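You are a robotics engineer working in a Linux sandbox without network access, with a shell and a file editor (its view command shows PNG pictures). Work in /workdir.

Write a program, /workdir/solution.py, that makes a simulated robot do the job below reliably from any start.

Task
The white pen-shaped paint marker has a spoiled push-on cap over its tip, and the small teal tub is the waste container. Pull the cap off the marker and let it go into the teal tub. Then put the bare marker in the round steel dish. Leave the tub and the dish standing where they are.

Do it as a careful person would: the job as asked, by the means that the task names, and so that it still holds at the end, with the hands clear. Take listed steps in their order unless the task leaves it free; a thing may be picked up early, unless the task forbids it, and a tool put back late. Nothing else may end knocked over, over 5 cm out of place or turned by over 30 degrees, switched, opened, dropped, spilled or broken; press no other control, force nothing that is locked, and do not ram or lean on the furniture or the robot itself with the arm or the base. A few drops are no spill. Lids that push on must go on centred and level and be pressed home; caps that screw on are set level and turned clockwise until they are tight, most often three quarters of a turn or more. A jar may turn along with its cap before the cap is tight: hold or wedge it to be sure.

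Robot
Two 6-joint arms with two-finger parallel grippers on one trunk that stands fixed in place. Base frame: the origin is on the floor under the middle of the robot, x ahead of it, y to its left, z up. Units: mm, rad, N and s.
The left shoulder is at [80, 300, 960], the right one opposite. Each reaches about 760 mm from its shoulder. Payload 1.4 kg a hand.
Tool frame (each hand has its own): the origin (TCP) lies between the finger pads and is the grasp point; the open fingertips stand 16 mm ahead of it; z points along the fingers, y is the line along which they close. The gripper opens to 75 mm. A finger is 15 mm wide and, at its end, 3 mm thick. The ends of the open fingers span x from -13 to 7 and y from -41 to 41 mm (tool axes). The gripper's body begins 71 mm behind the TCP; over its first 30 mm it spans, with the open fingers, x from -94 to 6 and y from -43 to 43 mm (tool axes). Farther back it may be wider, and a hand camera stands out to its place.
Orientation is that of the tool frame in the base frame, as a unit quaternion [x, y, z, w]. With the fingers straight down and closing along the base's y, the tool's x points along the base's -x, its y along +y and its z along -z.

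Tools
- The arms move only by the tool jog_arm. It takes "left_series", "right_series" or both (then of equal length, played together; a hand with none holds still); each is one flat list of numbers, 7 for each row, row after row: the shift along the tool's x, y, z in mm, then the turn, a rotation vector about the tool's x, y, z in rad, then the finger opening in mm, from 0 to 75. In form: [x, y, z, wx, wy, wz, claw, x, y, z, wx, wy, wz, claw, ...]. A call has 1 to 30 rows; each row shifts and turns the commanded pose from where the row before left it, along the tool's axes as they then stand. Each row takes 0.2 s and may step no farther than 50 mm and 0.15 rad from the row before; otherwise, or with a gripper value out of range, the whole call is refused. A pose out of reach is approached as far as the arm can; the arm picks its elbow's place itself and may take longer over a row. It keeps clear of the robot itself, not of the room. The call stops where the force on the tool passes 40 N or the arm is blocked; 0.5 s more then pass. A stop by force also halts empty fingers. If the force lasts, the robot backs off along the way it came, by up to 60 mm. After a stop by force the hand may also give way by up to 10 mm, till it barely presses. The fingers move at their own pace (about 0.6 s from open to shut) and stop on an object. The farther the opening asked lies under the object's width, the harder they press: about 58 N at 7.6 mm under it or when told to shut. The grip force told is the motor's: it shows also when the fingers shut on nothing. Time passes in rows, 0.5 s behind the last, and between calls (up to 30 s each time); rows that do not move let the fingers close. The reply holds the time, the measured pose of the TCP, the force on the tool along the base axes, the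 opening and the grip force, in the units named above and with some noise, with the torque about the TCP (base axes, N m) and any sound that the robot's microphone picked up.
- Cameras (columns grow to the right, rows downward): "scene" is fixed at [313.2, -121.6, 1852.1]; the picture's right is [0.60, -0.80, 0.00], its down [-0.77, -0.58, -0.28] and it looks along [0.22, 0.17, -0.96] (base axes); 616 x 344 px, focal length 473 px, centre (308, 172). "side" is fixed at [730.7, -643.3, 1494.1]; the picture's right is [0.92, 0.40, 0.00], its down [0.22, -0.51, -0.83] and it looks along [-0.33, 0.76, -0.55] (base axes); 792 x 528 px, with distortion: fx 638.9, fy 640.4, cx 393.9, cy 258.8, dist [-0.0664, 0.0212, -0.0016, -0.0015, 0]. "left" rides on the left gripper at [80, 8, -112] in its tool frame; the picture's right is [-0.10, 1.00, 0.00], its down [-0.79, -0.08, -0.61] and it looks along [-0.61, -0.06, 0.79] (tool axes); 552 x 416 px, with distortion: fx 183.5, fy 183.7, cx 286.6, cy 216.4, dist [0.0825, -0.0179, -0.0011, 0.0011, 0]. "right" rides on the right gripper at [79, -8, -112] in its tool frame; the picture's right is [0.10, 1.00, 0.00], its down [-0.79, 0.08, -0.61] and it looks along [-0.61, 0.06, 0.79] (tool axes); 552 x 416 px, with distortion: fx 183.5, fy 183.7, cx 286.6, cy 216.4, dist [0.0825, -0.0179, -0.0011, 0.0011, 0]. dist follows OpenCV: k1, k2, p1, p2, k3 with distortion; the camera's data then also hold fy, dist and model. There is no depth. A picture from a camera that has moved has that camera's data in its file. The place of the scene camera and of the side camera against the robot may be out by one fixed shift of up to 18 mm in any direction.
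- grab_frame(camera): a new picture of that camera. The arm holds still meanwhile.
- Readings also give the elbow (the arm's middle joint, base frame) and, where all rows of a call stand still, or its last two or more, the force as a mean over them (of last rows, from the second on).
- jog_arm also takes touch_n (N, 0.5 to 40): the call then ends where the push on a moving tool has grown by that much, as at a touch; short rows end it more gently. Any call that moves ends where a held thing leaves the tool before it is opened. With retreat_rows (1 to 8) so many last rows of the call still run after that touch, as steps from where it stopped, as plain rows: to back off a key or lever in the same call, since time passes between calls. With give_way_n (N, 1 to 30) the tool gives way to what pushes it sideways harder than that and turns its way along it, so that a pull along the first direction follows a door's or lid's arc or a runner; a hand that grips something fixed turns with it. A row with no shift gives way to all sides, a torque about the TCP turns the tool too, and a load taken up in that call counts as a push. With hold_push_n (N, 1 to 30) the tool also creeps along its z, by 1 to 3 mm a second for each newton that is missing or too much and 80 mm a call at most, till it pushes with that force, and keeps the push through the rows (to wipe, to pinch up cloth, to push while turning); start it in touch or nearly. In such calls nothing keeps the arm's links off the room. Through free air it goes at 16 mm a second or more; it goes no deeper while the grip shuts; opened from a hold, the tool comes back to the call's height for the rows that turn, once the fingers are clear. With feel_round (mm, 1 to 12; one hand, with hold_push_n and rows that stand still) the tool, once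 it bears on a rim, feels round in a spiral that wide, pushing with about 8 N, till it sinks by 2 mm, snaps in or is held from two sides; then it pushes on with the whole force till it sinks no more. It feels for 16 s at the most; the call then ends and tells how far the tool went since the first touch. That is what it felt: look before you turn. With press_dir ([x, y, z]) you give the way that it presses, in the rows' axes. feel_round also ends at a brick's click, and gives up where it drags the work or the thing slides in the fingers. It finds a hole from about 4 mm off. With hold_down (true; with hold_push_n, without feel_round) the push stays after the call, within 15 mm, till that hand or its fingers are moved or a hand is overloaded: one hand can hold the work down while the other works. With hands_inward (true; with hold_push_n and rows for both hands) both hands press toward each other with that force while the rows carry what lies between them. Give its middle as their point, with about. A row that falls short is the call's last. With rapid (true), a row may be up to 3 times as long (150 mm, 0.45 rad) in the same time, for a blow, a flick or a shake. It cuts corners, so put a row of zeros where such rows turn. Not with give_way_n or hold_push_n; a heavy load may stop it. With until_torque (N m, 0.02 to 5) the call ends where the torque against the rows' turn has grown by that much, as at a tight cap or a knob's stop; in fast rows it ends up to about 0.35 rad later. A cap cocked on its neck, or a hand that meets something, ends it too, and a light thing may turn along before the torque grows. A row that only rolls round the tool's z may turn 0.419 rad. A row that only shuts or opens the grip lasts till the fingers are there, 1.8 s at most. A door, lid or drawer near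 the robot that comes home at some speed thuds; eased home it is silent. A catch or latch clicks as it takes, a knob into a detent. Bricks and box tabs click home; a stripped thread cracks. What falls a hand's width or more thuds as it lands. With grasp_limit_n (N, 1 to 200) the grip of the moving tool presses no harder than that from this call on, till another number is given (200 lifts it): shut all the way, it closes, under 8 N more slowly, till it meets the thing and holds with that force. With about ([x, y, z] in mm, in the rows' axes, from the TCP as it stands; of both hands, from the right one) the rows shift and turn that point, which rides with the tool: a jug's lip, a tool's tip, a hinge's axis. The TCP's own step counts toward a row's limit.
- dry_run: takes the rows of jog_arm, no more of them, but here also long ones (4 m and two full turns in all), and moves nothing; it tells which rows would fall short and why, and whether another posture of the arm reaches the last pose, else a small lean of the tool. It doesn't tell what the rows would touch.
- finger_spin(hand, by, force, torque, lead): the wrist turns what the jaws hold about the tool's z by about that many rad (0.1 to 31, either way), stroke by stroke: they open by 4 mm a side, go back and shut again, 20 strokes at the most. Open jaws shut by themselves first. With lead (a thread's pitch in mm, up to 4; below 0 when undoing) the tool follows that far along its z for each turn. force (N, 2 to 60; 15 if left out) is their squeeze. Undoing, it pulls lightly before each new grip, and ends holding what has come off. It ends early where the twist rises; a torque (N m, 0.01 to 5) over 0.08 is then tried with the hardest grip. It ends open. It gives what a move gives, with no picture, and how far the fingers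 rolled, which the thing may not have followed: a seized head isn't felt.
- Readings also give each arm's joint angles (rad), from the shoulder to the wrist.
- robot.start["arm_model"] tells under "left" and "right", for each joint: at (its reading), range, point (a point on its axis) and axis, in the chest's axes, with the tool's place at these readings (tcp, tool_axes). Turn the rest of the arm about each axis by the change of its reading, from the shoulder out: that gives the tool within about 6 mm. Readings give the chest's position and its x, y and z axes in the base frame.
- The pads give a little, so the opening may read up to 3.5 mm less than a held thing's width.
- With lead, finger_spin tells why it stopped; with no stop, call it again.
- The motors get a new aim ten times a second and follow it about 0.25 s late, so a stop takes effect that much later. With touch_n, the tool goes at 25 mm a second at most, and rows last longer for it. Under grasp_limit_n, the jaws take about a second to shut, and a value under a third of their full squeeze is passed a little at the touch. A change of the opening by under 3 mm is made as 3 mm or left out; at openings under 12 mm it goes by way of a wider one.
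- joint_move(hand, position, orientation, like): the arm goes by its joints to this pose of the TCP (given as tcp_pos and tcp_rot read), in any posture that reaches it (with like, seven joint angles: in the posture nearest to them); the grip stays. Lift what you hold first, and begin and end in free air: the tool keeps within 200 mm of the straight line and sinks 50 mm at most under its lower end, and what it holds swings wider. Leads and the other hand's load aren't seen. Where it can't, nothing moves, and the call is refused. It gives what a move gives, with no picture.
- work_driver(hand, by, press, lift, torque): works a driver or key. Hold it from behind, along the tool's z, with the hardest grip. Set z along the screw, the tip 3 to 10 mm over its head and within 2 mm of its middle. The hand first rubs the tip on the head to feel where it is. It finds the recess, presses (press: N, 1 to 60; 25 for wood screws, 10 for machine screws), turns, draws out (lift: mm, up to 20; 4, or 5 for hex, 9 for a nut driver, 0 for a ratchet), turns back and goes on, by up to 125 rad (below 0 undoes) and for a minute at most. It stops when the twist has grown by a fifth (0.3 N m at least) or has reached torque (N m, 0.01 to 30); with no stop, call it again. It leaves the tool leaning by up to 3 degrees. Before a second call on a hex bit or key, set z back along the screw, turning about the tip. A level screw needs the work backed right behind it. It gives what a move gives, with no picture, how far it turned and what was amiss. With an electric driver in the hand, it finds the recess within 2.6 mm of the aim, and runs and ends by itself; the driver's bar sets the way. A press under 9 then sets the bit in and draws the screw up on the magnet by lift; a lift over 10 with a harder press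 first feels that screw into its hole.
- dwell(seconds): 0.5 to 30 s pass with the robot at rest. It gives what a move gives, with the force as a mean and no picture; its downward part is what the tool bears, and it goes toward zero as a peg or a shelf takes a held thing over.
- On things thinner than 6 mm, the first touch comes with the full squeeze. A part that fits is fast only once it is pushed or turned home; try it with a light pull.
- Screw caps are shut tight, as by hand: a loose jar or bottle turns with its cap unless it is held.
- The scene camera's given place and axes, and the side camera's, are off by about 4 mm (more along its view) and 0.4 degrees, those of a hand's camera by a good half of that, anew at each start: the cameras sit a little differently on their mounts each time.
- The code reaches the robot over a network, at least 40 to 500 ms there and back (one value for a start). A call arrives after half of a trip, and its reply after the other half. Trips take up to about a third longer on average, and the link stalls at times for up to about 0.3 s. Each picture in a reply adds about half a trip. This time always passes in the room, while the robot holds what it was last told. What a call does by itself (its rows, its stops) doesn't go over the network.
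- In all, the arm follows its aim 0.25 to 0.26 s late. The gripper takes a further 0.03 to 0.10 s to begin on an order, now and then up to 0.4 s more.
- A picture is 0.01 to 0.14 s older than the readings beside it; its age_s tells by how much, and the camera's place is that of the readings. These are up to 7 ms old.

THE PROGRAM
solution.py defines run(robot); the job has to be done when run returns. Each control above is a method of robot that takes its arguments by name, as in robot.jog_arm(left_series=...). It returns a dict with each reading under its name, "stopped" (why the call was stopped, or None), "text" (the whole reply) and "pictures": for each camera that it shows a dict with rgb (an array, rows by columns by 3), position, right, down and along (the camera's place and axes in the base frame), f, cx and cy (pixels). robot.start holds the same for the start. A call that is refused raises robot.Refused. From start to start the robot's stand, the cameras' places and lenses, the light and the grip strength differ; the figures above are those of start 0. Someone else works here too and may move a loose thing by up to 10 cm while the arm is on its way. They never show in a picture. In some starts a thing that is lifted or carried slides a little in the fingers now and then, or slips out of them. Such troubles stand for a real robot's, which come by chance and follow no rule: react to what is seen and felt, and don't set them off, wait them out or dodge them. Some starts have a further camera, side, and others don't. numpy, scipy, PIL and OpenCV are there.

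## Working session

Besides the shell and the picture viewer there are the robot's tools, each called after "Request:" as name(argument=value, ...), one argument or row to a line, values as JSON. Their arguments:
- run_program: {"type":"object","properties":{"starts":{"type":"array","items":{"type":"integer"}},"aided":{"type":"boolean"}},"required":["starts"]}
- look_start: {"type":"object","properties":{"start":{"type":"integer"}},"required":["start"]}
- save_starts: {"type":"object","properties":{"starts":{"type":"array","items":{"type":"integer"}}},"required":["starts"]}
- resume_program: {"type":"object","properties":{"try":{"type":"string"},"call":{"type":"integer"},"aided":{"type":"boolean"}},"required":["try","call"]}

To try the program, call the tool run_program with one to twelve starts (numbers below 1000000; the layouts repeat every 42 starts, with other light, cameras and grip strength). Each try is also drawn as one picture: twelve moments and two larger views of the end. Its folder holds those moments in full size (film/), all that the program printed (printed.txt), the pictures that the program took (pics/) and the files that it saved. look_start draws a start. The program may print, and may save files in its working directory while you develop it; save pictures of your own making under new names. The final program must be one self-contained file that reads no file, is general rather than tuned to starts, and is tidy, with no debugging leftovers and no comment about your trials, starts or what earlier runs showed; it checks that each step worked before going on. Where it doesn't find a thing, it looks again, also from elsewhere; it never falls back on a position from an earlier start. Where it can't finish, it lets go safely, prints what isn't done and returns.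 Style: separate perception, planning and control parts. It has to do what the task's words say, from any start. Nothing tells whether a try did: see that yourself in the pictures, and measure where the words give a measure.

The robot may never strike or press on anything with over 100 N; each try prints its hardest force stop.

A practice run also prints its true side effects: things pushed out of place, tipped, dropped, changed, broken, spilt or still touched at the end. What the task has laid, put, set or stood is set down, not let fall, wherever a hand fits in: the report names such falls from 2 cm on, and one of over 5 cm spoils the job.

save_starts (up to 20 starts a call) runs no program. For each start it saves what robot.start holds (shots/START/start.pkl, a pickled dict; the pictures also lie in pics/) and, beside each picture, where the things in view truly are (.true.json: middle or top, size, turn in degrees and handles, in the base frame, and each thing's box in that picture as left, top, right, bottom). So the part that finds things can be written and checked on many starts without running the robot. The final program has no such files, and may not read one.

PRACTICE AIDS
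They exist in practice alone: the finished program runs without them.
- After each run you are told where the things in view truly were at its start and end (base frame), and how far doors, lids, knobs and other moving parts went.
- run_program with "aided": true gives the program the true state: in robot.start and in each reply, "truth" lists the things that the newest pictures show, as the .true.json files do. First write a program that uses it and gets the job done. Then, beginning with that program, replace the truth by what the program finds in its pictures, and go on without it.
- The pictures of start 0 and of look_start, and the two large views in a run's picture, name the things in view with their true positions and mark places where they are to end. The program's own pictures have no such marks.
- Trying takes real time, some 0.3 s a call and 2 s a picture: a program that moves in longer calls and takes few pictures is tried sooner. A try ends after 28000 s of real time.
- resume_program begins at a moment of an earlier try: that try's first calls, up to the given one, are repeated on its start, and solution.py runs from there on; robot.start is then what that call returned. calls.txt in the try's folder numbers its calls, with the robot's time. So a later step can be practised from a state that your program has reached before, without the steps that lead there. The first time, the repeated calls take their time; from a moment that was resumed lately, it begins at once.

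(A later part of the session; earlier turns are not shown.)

```bash
cd /workdir && cat src/c_see.py
```

```text
# ======================================================================================
# Perception
# ======================================================================================

class Belief:
    """Mean and covariance of all the unknowns: the errors in the places of arms, cameras and things."""

    def __init__(self):
        self.mean, self.cov = np.zeros(0), np.zeros((0, 0))
        self.edge_bias = self.add(1)

    def add(self, count):
        self.mean, self.cov = np.pad(self.mean, (0, count)), np.pad(self.cov, (0, count))
        return np.arange(len(self.mean) - count, len(self.mean))

    def loosen(self, slot, doubt):
        self.cov[slot, slot] += np.square(doubt)

    def reset(self, slot, doubt):
        self.mean[slot] = self.cov[slot] = self.cov[:, slot] = 0
        self.loosen(slot, doubt)


def doubts(shift, degrees):
    return np.r_[np.broadcast_to(shift, 3), np.broadcast_to(degrees, 3) * DEG]


class Frame:
    """A frame that rides on a parent (or stands in the room); six unknowns shift and turn it."""

    def __init__(self, belief, parent=None, place=np.eye(4), doubt=0.0):
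        self.belief, self.slot = belief, belief.add(6)
        self.parent, self.place = parent, place
        belief.reset(self.slot, doubt)

    def pose(self):
        error = self.belief.mean[self.slot]
        return (self.parent.pose() if self.parent else np.eye(4)) @ self.place @ pose(turn(error[3:]), error[:3])

    def own_twists(self):
        frame = self.pose()
        return np.block([[frame[:3, :3], np.cross(frame[:3, 3], frame[:3, :3].T).T], [np.zeros((3, 3)), frame[:3, :3]]])

    def twists(self):
        """How each of the belief's unknowns moves this frame: shift at the origin, and turn."""
        result = self.parent.twists() if self.parent else np.zeros((6, len(self.belief.mean)))
        result[:, self.slot] = self.own_twists()
        return result


class ToolFrame(Frame):
    """Where a tool truly is: its reading, corrected by an unknown offset in each joint."""

    def __init__(self, belief, chain):
        super().__init__(belief, Frame(belief, doubt=doubts(2.5, 0)), doubt=2.2 * DEG)
        self.chain, self.angles = chain, chain.home

    def read(self, reading):
        angles = self.chain.solve(reading, self.angles, margin=-0.1)[0]
        self.belief.loosen(self.slot, np.sqrt(np.abs(angles - self.angles)) * 0.6 * DEG)
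        self.angles = angles

    @property
    def offsets(self):
        return self.belief.mean[self.slot]

    def pose(self, angles=None):
        return self.parent.pose() @ self.chain.forward((self.angles if angles is None else angles) + self.offsets)[0]

    def posture_for(self, goal, seed=None, margin=0.05):
        """The joint readings that bring the tool truly to the goal, and by how many mm they miss it."""
        return self.chain.solve(inv(self.parent.pose()) @ goal, self.angles if seed is None else seed, self.offsets, margin)

    def own_twists(self):
        _, points, axes = self.chain.forward(self.angles + self.offsets)
        return np.hstack([np.cross(points, axes), axes]).T


@dataclass(frozen=True)
class Guess:
    """A body in the axes of the frame that bears it; it may be off by `doubt`, turning about `pivot`."""
    parent: Frame
    body: Body
    doubt: np.ndarray
    pivot: np.ndarray
    sighted: bool = False   # it was read off the picture at hand, so only its surroundings need searching


class Thing(Frame):
    """A body on the bench or in a hand.  While its place is unknown, it has no parent."""

    def __init__(self, belief, shape):
        super().__init__(belief)
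        self.shape, self.local = shape, None

    def put(self, guess):
        self.parent, self.place = guess.parent, pose(position=guess.pivot)
        self.shape, self.local = guess.body.shape, guess.body.moved(inv(self.place))
        self.belief.reset(self.slot, guess.doubt)

    @property
    def held(self):
        return isinstance(self.parent, ToolFrame)

    def body(self, within=None):
        return self.local.moved(inv(within.pose()) @ self.pose() if within else self.pose())


def given_pose(picture):
    axes = np.array([picture["right"], picture["down"], picture["along"]], float).T
    return pose(Rotation.from_matrix(axes).as_matrix(), picture["position"])


class View:
    """One picture, taken from `frame`; the `blockers` (spheres) hide what lies behind them."""

    def __init__(self, picture, frame, blockers):
        self.frame, self.camera = frame, frame.pose()
        self.focal = np.array([picture["f"], picture.get("fy", picture["f"])], float)
        self.centre = np.array([picture["cx"], picture["cy"]], float) - 0.5
        self.dist = np.asarray(picture.get("dist", np.zeros(5)), float)
        red, green, blue = np.moveaxis(np.asarray(picture["rgb"], np.float32), 2, 0)
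        cool = np.minimum(green, blue)
        self.tones = {"white": cv2.GaussianBlur(np.minimum(cool, red), (0, 0), 0.6),
                      "teal": cv2.GaussianBlur(np.maximum(cool - red, 0), (0, 0), 0.6)}
        self.depth = np.full(red.shape, 1e4, np.float32)
        self.block(blockers)

    @property
    def eye(self):
        return self.camera[:3, 3]

    def block(self, spheres):
        spheres = spheres[(spheres[:, :3] - self.eye) @ self.camera[:3, 2] > spheres[:, 3] + 10]
        rays = spheres[:, :3] - self.eye
        across = unit(np.cross(rays, self.camera[:3, 1]))
        ring = heading(np.arange(12) * np.pi / 6)[:, :2]
        rims = ring @ np.stack([across, unit(np.cross(rays, across))], 1) * (spheres[:, 3, None, None] + 1)
        corners = self.project(spheres[:, None, :3] + rims).round().astype(np.int32)
        depths = norm(rays, axis=1) - spheres[:, 3]
        layer = np.full_like(self.depth, np.inf)
        for i in np.argsort(-depths):
            cv2.fillConvexPoly(layer, corners[i], float(depths[i]))
        self.depth = np.minimum(self.depth, layer)

    def pixel_size(self, points):
        return norm(points - self.eye, axis=-1) / self.focal[0]

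    def project(self, points):
        local = (points - self.eye) @ self.camera[:3, :3]
        depth = np.maximum(local[..., 2], 1e-3)
        x, y = np.clip(local[..., 0] / depth, -9, 9), np.clip(local[..., 1] / depth, -9, 9)
        r2 = np.minimum(x * x + y * y, 4.5)
        k1, k2, p1, p2, k3 = self.dist
        gain = 1 + r2 * (k1 + r2 * (k2 + r2 * k3))
        u = x * gain + 2 * p1 * x * y + p2 * (r2 + 2 * x * x)
        v = y * gain + 2 * p2 * x * y + p1 * (r2 + 2 * y * y)
        return np.stack([u, v], -1) * self.focal + self.centre

    def sample(self, image, points, how=cv2.INTER_LINEAR):
        """The image's values at 3D points; NaN outside of the picture."""
        pixels = self.project(points).astype(np.float32).reshape(-1, 2)
        count = len(pixels)
        pixels = np.resize(pixels, (count // 256 + 1, 256, 2))
        values = cv2.remap(image, pixels, None, how, borderValue=np.nan)
        return values.ravel()[:count].reshape(points.shape[:-1])

    def shows(self, points):
        return self.sample(self.depth, points, cv2.INTER_NEAREST) > norm(points - self.eye, axis=-1)


@dataclass
class Outline:
    points: np.ndarray
    normals: np.ndarray     # outward, square to the line of sight
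    is_ring: np.ndarray     # a dark line rather than a silhouette
    lengths: np.ndarray     # how much of the edge each point stands for, as foreshortened

    def __getitem__(self, chosen):
        return Outline(*(values[chosen] for values in vars(self).values()))


def outline(body, eye, spacing):
    """Points of a body's edges as seen from `eye`."""
    shape = body.shape
    first, second, axis = axes_along(body.axis, unit(eye - body.origin)).T
    height, distance = body.cylindrical(eye)
    pieces = []

    def spokes(angles):
        return np.outer(np.cos(angles), first) + np.outer(np.sin(angles), second)

    def edge(points, tangents, out, ring=False):
        normals = np.cross(tangents, unit(points - eye))
        lengths = norm(normals, axis=1) * norm(body.middle - eye) / norm(points - eye, axis=1)
        normals = unit(normals) * np.sign(np.sum(normals * out, 1, keepdims=True) + 1e-9)
        return Outline(points, normals, np.full(len(points), ring), np.minimum(lengths, 1.5))

    def circle(along, radius, ring=False):
        count = max(12, int(2 * np.pi * radius / spacing))
        out = spokes((np.arange(count) + 0.5) * 2 * np.pi / count)
        return edge(body.at(along) + radius * out, np.cross(axis, out), out, ring)

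    def joined():
        return Outline(*(np.concatenate(values) for values in zip(*(vars(piece).values() for piece in pieces))))

    if shape is DISH:   # its mirroring outside can't be told from the bench: only rim and floor count
        floor = circle(*shape.profile[1])
        share = (shape.length - shape.floor_height) / max(height - shape.floor_height, 1.0)
        seen = body.cylindrical(floor.points + share * (eye - floor.points))[1] < shape.radius - 4
        pieces += [circle(*shape.profile[-1]), floor[seen]]
        return joined()

    slopes = [-np.pi / 2]
    for (s0, r0), (s1, r1) in zip(shape.profile, shape.profile[1:]):
        slopes.append(np.arctan2(r0 - r1, s1 - s0))
        count = int(round((s1 - s0) / spacing))
        cosine = (r0 - np.tan(slopes[-1]) * (height - s0)) / max(distance, 1e-6)
        if count and abs(cosine) < 1:
            along = s0 + (np.arange(count) + 0.5) * (s1 - s0) / count
            pieces += [edge(body.at(along) + np.outer(shape.radius_at(along), out), unit((s1 - s0) * axis + (r1 - r0) * out), out)
                       for out in spokes(np.array([1, -1]) * np.arccos(cosine))]
    slopes.append(np.pi / 2)
    for corner, low, high in zip(shape.profile, slopes, slopes[1:]):
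        rim = circle(*corner)
        slope = np.arcsin(np.clip(rim.normals @ axis, -1, 1))
        pieces.append(rim[(slope >= low) & (slope < high)])
    for along in shape.rings:
        ring = circle(along, shape.radius_at(along), True)
        pieces.append(ring[np.sum(unit(ring.points - body.at(along)) * unit(eye - ring.points), 1) > 0.45])
    edges = joined()
    probes = edges.points[:, None] + unit(eye - edges.points)[:, None] * spread(shape.length, 6.0)[:, None]
    along, off = body.cylindrical(probes)
    return edges[edges.is_ring | ~np.any(off < shape.radius_at(along) - 0.4, 1)]


def contrast(inside, outside):
    return (inside - outside) / (inside + outside + 30)


def sweep(view, body, shifts, turns, step):
    """How well the body's outline suits the picture after each shift and turn (some `step` mm apart)."""
    edges = outline(body, view.eye - np.mean(shifts, 0), (body.shape.length + 4 * body.shape.radius) / 26)
    edges, rotations = edges[~edges.is_ring], np.swapaxes(turn(turns), -1, -2)
    points = (edges.points - body.middle) @ rotations + body.middle + shifts[:, None]
    reach = edges.normals @ rotations * max(0.7 * step, 1.2 * view.pixel_size(points.mean((0, 1))))
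    tone = view.tones[body.shape.tone]
    step_up = contrast(view.sample(tone, points - reach), view.sample(tone, points + reach))
    return np.where(view.shows(points) & np.isfinite(step_up), np.tanh(step_up / 0.25), 0.2) @ edges.lengths


def find_edges(view, body, span):
    """The outline, with each point's pixel size, offset to the nearest clear edge, and that edge's strength."""
    extent = body.shape.length + 4 * body.shape.radius
    spacing = max(1.5 * view.pixel_size(body.middle), extent / 70)
    edges = outline(body, view.eye, spacing)
    size = view.pixel_size(edges.points)
    ticks = spread(span + 2, 0.5)
    probes = edges.points[:, None] + edges.normals[:, None] * (size[:, None] * ticks)[..., None]
    values = view.sample(view.tones[body.shape.tone], probes)
    usable = np.isfinite(values).all(1) & view.shows(edges.points) & view.shows(edges.points + edges.normals * 2 * size[:, None])
    edges, size, values = edges[usable], size[usable], values[usable]
    inner, outer, rim = values[:, 2:-6], values[:, 6:-2], np.minimum(values[:, :-8], values[:, 8:])
    response = np.where(edges.is_ring[:, None], rim - values[:, 4:-4], inner - outer)
    relative = response / (inner + outer + 30)      # so a silhouette beats the shading just inside it
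    ticks, rows = ticks[4:-4], np.arange(len(size))
    best = np.clip(np.argmax(relative * np.exp(-0.5 * (ticks / span) ** 2), 1), 1, len(ticks) - 2)
    for values in (relative, response):
        best = np.clip(best + np.argmax(values[rows[:, None], best[:, None] + [-1, 0, 1]], 1) - 1, 1, len(ticks) - 2)
    before, peak, after = (response[rows, best + k] for k in (-1, 0, 1))
    offset = ticks[best] + np.clip(0.25 * (before - after) / np.minimum(before - 2 * peak + after, -1e-6), -0.3, 0.3)
    return edges, size, offset, np.clip((relative[rows, best] - 0.02) / 0.1, 0, 1), 2 * extent / spacing


@dataclass
class Match:
    support: float      # the share of the visible outline that met an edge
    extent: float       # the length of the visible outline, as a share of a whole one seen from the side
    visible: float      # the share of the outline that the picture can show
    surprise: float     # how far this lies from what was believed, in squared standard deviations
    mean: np.ndarray
    cov: np.ndarray
    kept: bool = False

    @property
    def merit(self):
        return (self.support - 0.35) * np.sqrt(self.extent) - self.surprise / 200

    @property
    def good(self):
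        return self.support > 0.55 and self.visible > 0.3 and self.surprise < 35


def refine(view, thing, start):
    """The belief that lays the thing's outline on the nearest edges, searched for from `start`."""
    belief = thing.belief
    prior, change = belief.mean, start - belief.mean
    for span in (5, 3, 2, 2):
        belief.mean = prior + change
        view.camera, body = view.frame.pose(), thing.body()
        edges, size, offset, strength, whole = find_edges(view, body, span)
        design = np.hstack([edges.normals, np.cross(edges.points, edges.normals)]) / size[:, None]
        design = design @ (thing.twists() - view.frame.twists())
        offset = offset + design @ change
        design[:, belief.edge_bias] = ~edges.is_ring[:, None]
        share = edges.lengths * (1 + 2 * edges.is_ring)
        for scale in np.maximum(span * 0.65 ** np.arange(5), 0.8):
            weighted = design.T * strength * share / (1 + ((offset - design @ change) / scale) ** 2) ** 2
            cov = np.linalg.solve(np.eye(len(prior)) + belief.cov @ weighted @ design, belief.cov)
            change = cov @ weighted @ offset
    misfit = offset - design @ change
    support = np.sum((np.abs(misfit) < np.maximum(1, 0.8 / size)) * strength * share) / max(share.sum(), 12)
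    visible = view.shows(outline(body, view.eye, body.shape.radius / 3).points).mean()
    belief.mean = prior
    view.camera = view.frame.pose()
    return Match(support, share.sum() / whole, visible, change @ weighted @ misfit, prior + change, (cov + cov.T) / 2)


def match(view, thing, sighted=False):
    """The best fit of a thing's outline among the places that the belief allows."""
    belief, body = thing.belief, thing.body()
    belief.reset(belief.edge_bias, 0.3)
    view.camera = view.frame.pose()
    relative = thing.twists() - view.frame.twists()
    relative[:3] += np.cross(relative[3:].T, body.middle).T
    cov = belief.cov
    if sighted:
        cov = np.zeros_like(cov)
        cov[thing.slot, thing.slot] = np.minimum(belief.cov[thing.slot, thing.slot], doubts(7, 4) ** 2)
    values, vectors = np.linalg.eigh(cov)
    root = vectors * np.sqrt(np.maximum(values, 0))
    scatter = norm(relative[:3] @ root) + norm(relative[3:] @ root) * body.shape.length / 4
    draws = np.zeros((1, len(values)))
    pixels = scatter / view.pixel_size(body.middle)
    if pixels > 2:
        count = int(min(100 + 8 * pixels ** 2, 3000))
        draws = 1.2 * np.random.default_rng(0).standard_normal((count, len(values))) @ root.T
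        motions = draws @ relative.T
        scores = sweep(view, body, motions[:, :3], motions[:, 3:], min(scatter / 5, 0.8 * body.shape.radius))
        draws = np.vstack([0 * draws[0], draws[np.argsort(-scores)[:1 + count // 600]]])
    return max((refine(view, thing, belief.mean + draw) for draw in draws), key=lambda found: found.merit)


def adopt_best(view, thing, guesses, least=0.0):
    """Tries each guess (None for the present belief, which is favoured) and keeps the best fit if it is good."""
    belief = thing.belief
    before = dict(vars(thing)), belief.mean, belief.cov
    trials = []
    for guess in guesses:
        belief.mean, belief.cov = before[1].copy(), before[2].copy()
        if guess:
            thing.put(guess)
        found = match(view, thing, guess and guess.sighted)
        trials.append((found.merit + 0.1 * (guess is None and found.support > 0.45), found, dict(vars(thing))))
        vars(thing).update(before[0])
    _, found, state = max(trials, key=lambda trial: trial[0])
    found.kept = found.good and found.support > least
    state, belief.mean, belief.cov = (state, found.mean, found.cov) if found.kept else before
    vars(thing).update(state)
    view.camera = view.frame.pose()
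    return found


def likely_places(view, shape, top, back):
    """Bodies at rest on the bench, where a plan view of the picture has a patch that stands out like one."""
    cell, vessel = 3.0, shape.floor_height > 0
    xs, ys = np.arange(*WORK_AREA[0], cell), np.arange(*WORK_AREA[1], cell)
    points = grid(xs, ys, [top + (0.8 * shape.length if vessel else shape.radius)])
    plan = np.log(view.sample(view.tones[shape.tone], points) + 15)
    known = np.isfinite(plan) & view.shows(points)
    if not known.any():
        return []
    plan = np.where(known, plan, np.median(plan[known])).reshape(len(xs), len(ys))
    ticks = spread(max(shape.length / 2, shape.radius) + 18, cell)
    angles = np.arange(1 if vessel else 24) * 7.5 * DEG
    responses = []
    for angle in angles:
        along, across, _ = (grid(ticks, ticks, [0]) @ turn(UP * angle)).T
        beyond, beside = np.abs(along) - shape.length / 2, np.abs(across) - shape.radius
        outside = np.hypot(along, across) - shape.radius if vessel else np.maximum(beyond, beside)
        ring = (outside > 4) & (outside < 14)
        masks = [outside < -2] + [ring & (way * across > 0) for way in (-1, 1)]
        masks += [] if vessel else [ring & (beside < -2) & (way * along > 0) for way in (-1, 1)]
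        inner, *around = (cv2.filter2D(plan, -1, (mask / mask.sum()).reshape(len(ticks), -1)) for mask in masks)
        responses.append(inner - np.max(around, 0))
    response, best_angle = np.max(responses, 0), angles[np.argmax(responses, 0)]
    peaks = np.argwhere((response == cv2.dilate(response, np.ones((11, 11)))) & (response > (0.35 if vessel else 0.65)))
    peaks = peaks[xs[peaks[:, 0]] < back]
    peaks = peaks[np.argsort(-response[tuple(peaks.T)])[:4]]
    return [resting(shape, (xs[i], ys[j]), best_angle[i, j]) for i, j in peaks]


def white_area_in(view, tub):
    """How many square mm of the tub's mouth show something white rather than its teal inside."""
    points = grid(spread(TUB.radius, 1.0), spread(TUB.radius, 1.0), [0])
    points = tub.at(TUB.length) + points[norm(points, axis=1) < TUB.radius - 4]
    white, teal = (view.sample(view.tones[tone], points) for tone in ("white", "teal"))
    return np.sum(view.shows(points + 10 * UP) & (white > 2 * teal) & (white > 1.3 * np.nanmedian(white)))


class World:
    """What is believed about the bench and the things, and how a picture changes that."""

    def __init__(self):
        self.belief = Belief()
        self.bench = Frame(self.belief, doubt=doubts([0, 0, 8], 0))
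        self.tub, self.dish, self.marker, self.cap = (Thing(self.belief, shape) for shape in (TUB, DISH, CAPPED, CAP))
        self.vessels = [self.tub, self.dish]
        self.back = None    # the x where the clutter behind the vessels begins

    @property
    def top(self):
        return BENCH_Z + self.bench.pose()[2, 3]

    def see_vessels(self, view):
        """Checks the vessels against the picture; returns those that it shows."""
        seen = {vessel for vessel in self.vessels if self.follow(view, vessel)}
        known = [vessel.body() for vessel in self.vessels if vessel.parent]
        for vessel in known:
            view.block(vessel.spheres())
        if self.back is None and len(known) == 2:
            self.back = max(vessel.origin[0] for vessel in known) + 140
        return seen

    def see_parts(self, view, parts):
        """Likewise for these pen parts; one that is accounted for is not taken for the other."""
        seen = set()
        for part in sorted((self.marker, self.cap), key=lambda each: not each.held):
            if part in parts and (self.follow_in_hand if part.held else self.follow)(view, part):
                seen.add(part)
            if part.held or part in seen:
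                view.block(part.body().spheres() + [0, 0, 0, 6])
        return seen

    def follow(self, view, thing):
        if thing.parent:
            if thing is self.dish and unit(view.eye - thing.body().at(DISH.length))[2] < 0.25:
                return False    # seen edge on, the dish has no outline
            found = adopt_best(view, thing, [None])
            if found.kept or found.visible < 0.5:
                return found.kept
        return self.seek(view, thing)

    def seek(self, view, thing):
        """Searches the whole work area for a thing that rests on the bench or in the dish."""
        bodies = likely_places(view, thing.shape, self.top, self.back - 50 if self.back else np.inf)
        if thing not in self.vessels:
            bodies = [self.settled(body) for body in bodies]
            bodies += [body.reversed() for body in bodies]
        return bool(bodies) and adopt_best(view, thing, [self.sighted(body) for body in bodies], least=0.7).kept

    def in_dish(self, body):
        return bool(self.dish.parent) and self.dish.body().cylindrical(body.middle)[1] < DISH.radius - 15

    def settled(self, body):
        """A pen part at rest under this place (bench axes), on the bench or on the dish's floor."""
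        lying = resting(body.shape, body.middle, np.arctan2(body.axis[1], body.axis[0]))
        return lying.moved(pose(position=DISH.floor_height * self.in_dish(body) * UP))

    def sighted(self, body):
        turning = 0 if body.shape.floor_height else 30
        return Guess(self.bench, body, doubts([100, 100, 0], [0, 0, turning]), body.middle, sighted=True)

    def tell_ends(self, view, thing):
        """Decides from a close picture which way round a pen part lies."""
        body = thing.body(self.bench)
        adopt_best(view, thing, [self.sighted(body), self.sighted(body.reversed())])

    def follow_in_hand(self, view, thing):
        """A held thing may have slid, or swung about the line between the finger pads."""
        self.belief.loosen(thing.slot, doubts([1.5, 0, 1.5], [0, 2, 0]))
        if adopt_best(view, thing, [None], least=0.75).kept:
            return True
        body = thing.body(thing.parent)
        grip = body.at(body.cylindrical(PAD)[0])
        guesses = [Guess(thing.parent, body.moved(pose(rotation, grip - rotation @ grip)), doubts([5, 0.7, 5], [1, 8, 1]), grip)
                   for rotation in about(Y, spread(75, 15) * DEG)]
        return adopt_best(view, thing, [None] + guesses, least=0.7).kept or adopt_best(view, thing, [None]).kept

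    def grasped(self, tool, body):
        """Fingers that have shut on `body` (base frame) have also centred it between them."""
        body = body.moved(inv(tool.pose()))
        along = body.cylindrical(PAD)[0]
        grip, axis = body.at(along) * [1, 0, 1], unit(body.axis * [1, 0, 1])
        return Guess(tool, Body(body.shape, grip - axis * along, axis), doubts([2.5, 0.7, 2.5], [1, 3, 1]), grip)

    def let_go(self, thing):
        body = self.settled(thing.body())
        thing.put(Guess(self.bench, body, doubts([8, 8, 1], [0, 0, 10]), body.middle))
```

```bash
cd /workdir && cat src/d_plan.py
```

```text
# ======================================================================================
# Planning
# ======================================================================================

UNFIT = 100.0       # the cost of a pose that is out of reach or too near to something
OPEN, EASED = 44.0, 30.0    # finger openings for taking a thing and for letting it go
ON_BARREL, ON_CAP = (16.0, 68.0), (98.0, 105.0)     # where along the marker the fingers can grip
BALANCE = 50.0              # the marker's centre of weight, with or without its cap
GRIP_LEAN = 46 * DEG        # lets a hand reach far and still bring the marker down level


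def nearest_gap(first, second):
    """The least distance between two sets of spheres."""
    first, second = first.astype(np.float32), second.astype(np.float32)
    a, b = first[..., :3], second[..., :3]
    squares = np.sum(a * a, -1)[..., :, None] + np.sum(b * b, -1)[..., None, :] - 2 * a @ np.swapaxes(b, -1, -2)
    return np.min(np.sqrt(np.abs(squares)) - first[..., :, None, 3] - second[..., None, :, 3], (-1, -2))


def carried(frames, spheres):
    centres = carry(frames, spheres[:, :3])
    return np.concatenate([centres, np.broadcast_to(spheres[:, 3:], centres.shape[:-1] + (1,))], -1)


@dataclass
class Room:
    """What an arm has to keep clear of."""
    top: float
    back: float             # beyond this x stands clutter that is not measured
    vessels: list
    others: np.ndarray      # spheres: the other arm and its load

    def over_top(self, spheres):
        return np.min(spheres[..., 2] - spheres[..., 3], -1) - self.top

    def off_things(self, spheres):
        gaps = [self.back - spheres[..., 0]]
        for vessel in self.vessels:
            along, off = vessel.cylindrical(spheres[..., :3])
            (low, inner), (high, outer) = vessel.shape.profile[-2:]
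            wall = np.array([high - low, outer - inner])
            place = np.stack([along - low, off - inner], -1)
            gaps.append(norm(place - np.minimum(place @ wall / (wall @ wall), 1)[..., None] * wall, axis=-1))
        return np.min(np.min(gaps, 0) - spheres[..., 3], -1)

    def clearance(self, spheres):
        return np.min([self.over_top(spheres), self.off_things(spheres), nearest_gap(spheres, self.others)], 0)


def crowding(clearance, least, wanted):
    return 6 * np.maximum(1 - clearance / wanted, 0) ** 2 + UNFIT * (clearance < least)


def reach(arm, goals):
    """Postures for the goals, and a cost for missing them, stretching the elbow or nearing a joint's end."""
    angles, miss = arm.tool.posture_for(goals, arm.chain.ready)
    slack = np.minimum(angles - arm.chain.limits[:, 0], arm.chain.limits[:, 1] - angles)
    strain = 40 * np.sum(np.maximum(0.3 - slack, 0) ** 2, -1) + 8 * np.maximum(0.75 - slack[..., 2], 0) ** 2
    return angles, strain + miss + UNFIT * (miss > 1)


def hand_poses(places, yaw, tilt, spin, point):
    """Tool poses with the tool's `point` at `places`; the fingers tilt from straight down toward `yaw`."""
    return pose(about(UP, yaw) @ about(Y, np.pi - tilt) @ about(UP, spin), places) @ pose(position=-point)


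def grip_poses(frames, along, roll, twist, lean, point):
    """Tool poses that close across the z axis of `frames`, with the tool's `point` on it at `along`.

    The hand comes from the frames' x, rolled about the axis.  `lean` lowers the camera toward the
    axis: toward its near end, or with a `twist` of half a turn toward its far end.
    """
    upright = np.array([[0, 0, -1], [0, -1, 0], [-1, 0, 0]], float)
    rotation = about(X, twist) @ about(UP, roll) @ upright @ about(Y, -lean)
    return frames @ pose(rotation, np.outer(along, UP)) @ pose(position=-point)


def lying_frames(places, yaw, pitch, roll):
    """Frames whose z points along `yaw` and `pitch`; x points up, rolled about z."""
    return pose(about(UP, yaw) @ about(Y, np.pi / 2 - pitch) @ about(UP, roll + np.pi), places)


def held_frame(thing):
    """A held thing's frame in the tool's axes, with x toward the bulk of the hand."""
    body = thing.body(thing.parent)
    across = np.cross(body.axis, Y)
    return body.frame(across * np.sign(across @ [-0.5, 0, -1]))


def bearing(arm, place):
    """The direction from the arm's shoulder to a place."""
    return np.arctan2(*(place - arm.chain.points[0])[1::-1])


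class Plan:
    """A family of tool poses that serve one step, and the cheapest among them.

    The choice is kept as numbers relative to the things, so the pose follows what is seen later.
    """
    way_in = (0.5, 0.7)     # the hand comes from behind its fingers and from above, in these shares
    random = np.random.default_rng(0)

    def __init__(self, arm, room, bounds):
        self.arm, self.room = arm, room
        low, high = np.array(bounds, float).T
        choices = self.random.uniform(low, high, (40 * len(low) ** 2, len(low)))
        for scatter in np.geomspace(0.15, 0.012, len(low) + 1):
            costs = np.concatenate([self.costs(*batch.T) for batch in np.array_split(choices, len(choices) // 200)])
            best = choices[np.argsort(costs)[:25]]
            children = np.repeat(best, 16, 0) + scatter * (high - low) * self.random.standard_normal((400, len(low)))
            choices = np.vstack([best, np.clip(children, low, high)])
        self.choice, self.cost = best[0], costs.min()

    @property
    def possible(self):
        return self.cost < UNFIT

    def backed(self, poses, distance):
        return shifted(poses, distance * (self.way_in[1] * UP - self.way_in[0] * poses[..., :3, 2]))

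    def pose(self, distance=0.0):
        """The chosen pose, or the one so far before it on the way in."""
        return self.backed(self.poses(*self.choice[:, None])[0], distance)

    def poses(self, *choice):
        raise NotImplementedError

    def costs(self, *choice):
        raise NotImplementedError


class Pick(Plan):
    """Takes a pen part from where it lies; the fingers may square it up as they close.

    The capped marker is taken by the part that lies nearer to the wrist, so the other sticks out ahead.
    """

    def __init__(self, arm, room, thing):
        self.thing = thing
        stretch = {CAP: (12, 22), BARE: ON_BARREL, CAPPED: (ON_BARREL[0], ON_CAP[1])}[thing.shape]
        super().__init__(arm, room, [stretch, (-30 * DEG, 30 * DEG), (-50 * DEG, 230 * DEG), (0, 55 * DEG)])

    @staticmethod
    def skew(twist):
        return np.arcsin(np.abs(np.sin(twist)))

    def openings(self, twist):
        return np.minimum(OPEN + 0.8 * self.skew(twist) / DEG, 75)

    @property
    def opening(self):
        return float(self.openings(self.choice[2]))

    def poses(self, along, roll, twist, lean):
        return grip_poses(self.thing.body().frame(), along, roll, twist, lean, PAD)

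    def costs(self, along, roll, twist, lean):
        poses = self.poses(along, roll, twist, lean)
        angles, cost = reach(self.arm, poses)
        spheres = self.arm.spheres(angles, OPEN)
        spheres[:, :FINGER_SPHERES, 3] += (self.openings(twist)[:, None] - OPEN) / 2
        cost += reach(self.arm, self.backed(poses, 50))[1] / 2
        cost += crowding(self.room.over_top(spheres[:, FINGER_SPHERES:]), 5, 25)
        cost += crowding(self.room.off_things(spheres), 3, 25) + crowding(nearest_gap(spheres, self.room.others), 15, 40)
        if self.thing.shape is CAPPED:
            cost += UNFIT * np.where(np.cos(twist) > 0, along > ON_BARREL[1], along < ON_CAP[0])
        cost += np.abs(along - min(BALANCE, self.thing.shape.length / 2)) / 9 + np.abs(lean - GRIP_LEAN) / (8 * DEG)
        return cost + np.abs(roll) / (4 * DEG) + self.skew(twist) / (5 * DEG) + UNFIT * (self.skew(twist) > 50 * DEG)


class Meet(Plan):
    """Holds the marker across between the arms, so that `arm` can take its free end and both can draw apart."""
    way_in = (1.0, 0.0)
    POINT = np.array([-3.0, 0.0, 4.0])

    def __init__(self, arm, room, holder, thing):
        self.holder, self.thing = holder, thing
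        self.by_cap = thing.body(holder.tool).cylindrical(PAD)[0] < SEAM
        self.outward, self.along, leans = (1, ON_CAP[1], (-50, -10)) if self.by_cap else (-1, BALANCE - 10, (25, 40))
        across = self.outward * np.sign(arm.chain.points[0, 1]) * np.pi / 2
        super().__init__(arm, room, [(room.back - 300, room.back - 140), (-200, 200), (room.top + 80, room.top + 220),
                                     (across - 1, across + 1), (-0.8, 0.8), (-1.9, 1.9), (-1.6, 1.6), np.radians(leans)])

    def frames(self, x, y, z, *turns):
        return lying_frames(np.column_stack([x, y, z]), *turns) @ pose(position=-self.along * UP)

    def holder_pose(self):
        return self.frames(*self.choice[:6, None])[0] @ inv(held_frame(self.thing))

    def taking(self, frames, roll, lean):
        return grip_poses(frames, np.full(len(roll), self.along), roll, 0.0, lean, self.POINT)

    def poses(self, *choice):
        return self.taking(self.holder.pose() @ held_frame(self.thing), *choice[6:])

    def costs(self, *choice):
        frames = self.frames(*choice[:6])
        giving, taking = frames @ inv(held_frame(self.thing)), self.taking(frames, *choice[6:])
        axis = self.outward * frames[:, :3, 2]
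        cost, hands = 0.0, []
        for arm, poses in ((self.holder, giving), (self.arm, taking), (self.holder, shifted(giving, -45 * axis)),
                           (self.arm, shifted(taking, 45 * axis)), (self.arm, self.backed(taking, 110))):
            angles, strain = reach(arm, poses)
            hands.append(arm.spheres(angles, OPEN if arm is self.arm else arm.width))
            cost += strain + crowding(np.minimum(self.room.over_top(hands[-1]), self.room.off_things(hands[-1])), 15, 45)
        fingers, bulk = hands[1][:, :FINGER_SPHERES], hands[1][:, FINGER_SPHERES:]
        pen = carried(giving, self.thing.body(self.holder.tool).spheres())
        cost += crowding(nearest_gap(hands[0], fingers), 3, 15) + crowding(nearest_gap(hands[0], bulk), 10, 40)
        cost += crowding(nearest_gap(pen, bulk), 8, 20)
        cost += crowding(np.minimum(self.room.over_top(pen), self.room.off_things(pen)), 25, 60)
        middle = pen[..., :3].mean(1)
        sight = unit(middle - (self.backed(taking, 40) @ self.arm.camera.place)[:, :3, 3])
        cost += 6 * np.sum(sight * axis, 1) ** 2 + 4 * (1 + sight[:, 2])    # seen from the side, against the bench
        for vessel in self.room.vessels:
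            cost += np.clip(vessel.shape.radius + 40 - vessel.cylindrical(middle)[1], 0, 60) / 20
        cost += norm(middle - self.thing.body().middle, axis=1) / 90
        return cost + (middle[:, 2] - self.room.top) / 30 + ((self.room.back - 190 - middle[:, 0]) / 40) ** 2


class Drop(Plan):
    """Holds the cap low over the middle of the tub, with the fingers so that it falls clear of them.

    On the way in the wrist is rolled by a `glance`, so that its camera has the tub in view.
    """
    way_in = (0.5, 0.7)

    def __init__(self, arm, room, tub, cap):
        self.tub, self.cap = tub, cap.body(arm.tool)
        toward = bearing(arm, tub.body().origin)
        super().__init__(arm, room, [(-22, 22), (-22, 22), (40, 160), (toward - 0.9, toward + 0.9), (0, 95 * DEG),
                                     (-2, 2), (-1.7, 1.7)])

    def poses(self, x, y, z, yaw, tilt, spin, _):
        return hand_poses(self.tub.body().origin + np.column_stack([x, y, z]), yaw, tilt, spin, self.cap.middle)

    def glancing(self, poses, distance, glance):
        return self.backed(poses, distance) @ pose(about(UP, glance))

    def pose(self, distance=0.0):
        return self.glancing(super().pose(), distance, self.choice[-1] * (distance > 0))

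    def costs(self, *choice):
        x, y, z, *_, glance = choice
        poses, cost = self.poses(*choice), 0.0
        for stage in (poses, self.glancing(poses, 15, glance / 2), self.glancing(poses, 15, glance)):
            angles, strain = reach(self.arm, stage)
            spheres = np.concatenate([self.arm.spheres(angles, EASED), carried(stage, self.cap.spheres())], 1)
            cost = np.maximum(cost, strain + crowding(self.room.clearance(spheres), 10, 30))
        camera = self.glancing(poses, 40, glance) @ self.arm.camera.place
        sight = unit(self.tub.body().middle - camera[:, :3, 3])
        cost += 12 * np.maximum(np.arccos(np.sum(sight * camera[:, :3, 2], 1)) - 35 * DEG, 0) + np.abs(glance) / 2
        slant = np.abs(poses[:, 2, 1])
        return cost + 8 * slant ** 2 + z / 15 + np.hypot(x, y) ** 2 / 100 + UNFIT * ((np.hypot(x, y) > 22) | (slant > 0.6))


class Lay(Plan):
    """Brings the marker down to the dish's floor, as low as the opened fingers allow."""
    way_in = (0.4, 0.8)

    def __init__(self, arm, room, thing, dish):
        self.thing, self.dish = thing, dish
        yaw = bearing(arm, self.floor()) + np.pi * (thing.body(arm.tool).axis @ [-1, 0, 1] < 0)
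        super().__init__(arm, room, [(yaw - 1.2, yaw + 1.2), (-0.9, 0.9), (-1.0, 1.0), (-8, 8), (-15, 15)])

    def floor(self):
        return self.dish.body().at(DISH.floor_height)

    def poses(self, yaw, pitch, roll, ahead, aside):
        body, floor = self.thing.body(self.arm.tool), self.floor()
        places = floor + ahead[:, None] * heading(yaw) + aside[:, None] * heading(yaw + np.pi / 2)
        poses = lying_frames(places, yaw, pitch, roll) @ pose(position=-UP * body.shape.length / 2) @ inv(held_frame(self.thing))
        low = carried(poses, np.vstack([hand_spheres(EASED)[:FINGER_SPHERES], body.spheres()]))
        return shifted(poses, np.outer(floor[2] - np.min(low[..., 2] - low[..., 3], 1), UP))

    def falls(self, poses):
        body = self.thing.body(self.arm.tool)
        return carry(poses, body.middle)[..., 2] - body.shape.radius - self.floor()[2]

    def costs(self, yaw, pitch, roll, ahead, aside):
        poses = self.poses(yaw, pitch, roll, ahead, aside)
        angles, cost = reach(self.arm, poses)
        spheres = self.arm.spheres(angles, EASED)
        cost += reach(self.arm, self.backed(poses, 70))[1] / 4
        cost += crowding(self.room.over_top(spheres[:, FINGER_SPHERES:]), 1, 10) / 2
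        cost += crowding(self.room.off_things(spheres), 4, 22) + crowding(nearest_gap(spheres, self.room.others), 15, 40)
        cost += crowding(self.room.off_things(carried(poses, self.thing.body(self.arm.tool).spheres())), 0, 5)
        falls = self.falls(poses)
        cost += falls / 3 + np.maximum(falls - 14, 0) + UNFIT * (falls > 40)
        return cost + 3 * roll ** 2 + (ahead / 5) ** 2 + (aside / 10) ** 2


class Wait(Plan):
    """Keeps a held thing level and low over the bench, beside the vessels on the arm's own side."""

    def __init__(self, arm, room, thing):
        side = np.sign(arm.chain.points[0, 1])
        outer = max(side * vessel.origin[1] + vessel.shape.radius for vessel in room.vessels)
        self.body, self.place = thing.body(arm.tool), np.array([room.back - 180, side * (outer + 75), room.top + 50])
        super().__init__(arm, room, [(-60, 60), (-60, 60), (0, 120), (-0.8, 0.8), (0, 80 * DEG), (-0.8, 0.8)])

    def poses(self, x, y, z, yaw, tilt, spin):
        return hand_poses(self.place + np.column_stack([x, y, z]), yaw, tilt, spin, self.body.middle)

    def costs(self, x, y, z, yaw, tilt, spin):
        poses = self.poses(x, y, z, yaw, tilt, spin)
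        angles, cost = reach(self.arm, poses)
        spheres = np.concatenate([self.arm.spheres(angles, 17), carried(poses, self.body.spheres())], 1)
        cost += crowding(self.room.clearance(spheres), 25, 50) + 2 * np.abs((poses[:, :3, :3] @ self.body.axis)[:, 2])
        return cost + (np.hypot(x, y) + z) / 30 + yaw ** 2 + spin ** 2


def park_pose(arm):
    """Raised in front of the shoulder, short of the bench and out of the fixed cameras' way."""
    return pose(about(Y, np.pi - 30 * DEG), arm.chain.points[0] * [1, 1.05, 0] + [320, 0, BENCH_Z + 160])


def lookouts(arm, room):
    """Poses from which the arm's camera sees its half of the bench from above."""
    places = np.array([(room.back - 300, arm.chain.points[0, 1] * share, room.top + 170) for share in (0.2, 0.8, 1.4)])
    return [hand_poses(place, bearing(arm, place) / 2, 20 * DEG, 0.0, PAD) for place in places]


def route(arm, room, goal, load):
    """Postures that lead to the goal clear of everything, by way of raised ones if need be; else None."""
    start, end = arm.tool.angles, arm.tool.posture_for(goal, arm.chain.ready)[0]

    def raised(angles, height):
        frame = arm.tool.pose(angles)
        inward = unit((arm.chain.points[0] - frame[:3, 3]) * [1, 1, 0])
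        return arm.tool.posture_for(shifted(frame, height * (UP + 0.5 * inward)), angles)[0]

    def shortfall(way, wanted):
        """How much nearer than wanted the way comes to anything; near its ends less is asked."""
        angles = np.vstack([np.linspace(a, b, 15) for a, b in zip([start] + way, way)])
        poses = arm.tool.pose(angles)
        clear = room.clearance(np.concatenate([arm.spheres(angles, max(arm.width, arm.opening)), carried(poses, load)], 1))
        asked = [clear[i] - 4 + norm(poses[:, :3, 3] - poses[i, :3, 3], axis=1) / 5 for i in (0, -1)]
        return np.max(np.minimum(np.min(asked, 0), wanted) - clear, initial=max(-clear[-1], 0))

    ways = [[end]] + [[raised(start, first), raised(end, last), end]
                      for first, last in ((50, 0), (0, 50), (50, 50), (110, 50), (50, 110), (110, 110), (180, 180))]
    best = min(ways, key=lambda way: shortfall(way, 45))
    return None if shortfall(best, 5) else best


def headroom(arm, room, load):
    """How far the hand can sink from where it is, before it or its load touches anything."""
    spheres, depths = np.vstack([arm.spheres(), carried(arm.pose(), load)]), np.arange(0, 400, 2.0)
    free = room.clearance(carried(pose(position=-np.outer(depths, UP)), spheres)) > 0
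    return depths[np.argmin(free)]
```

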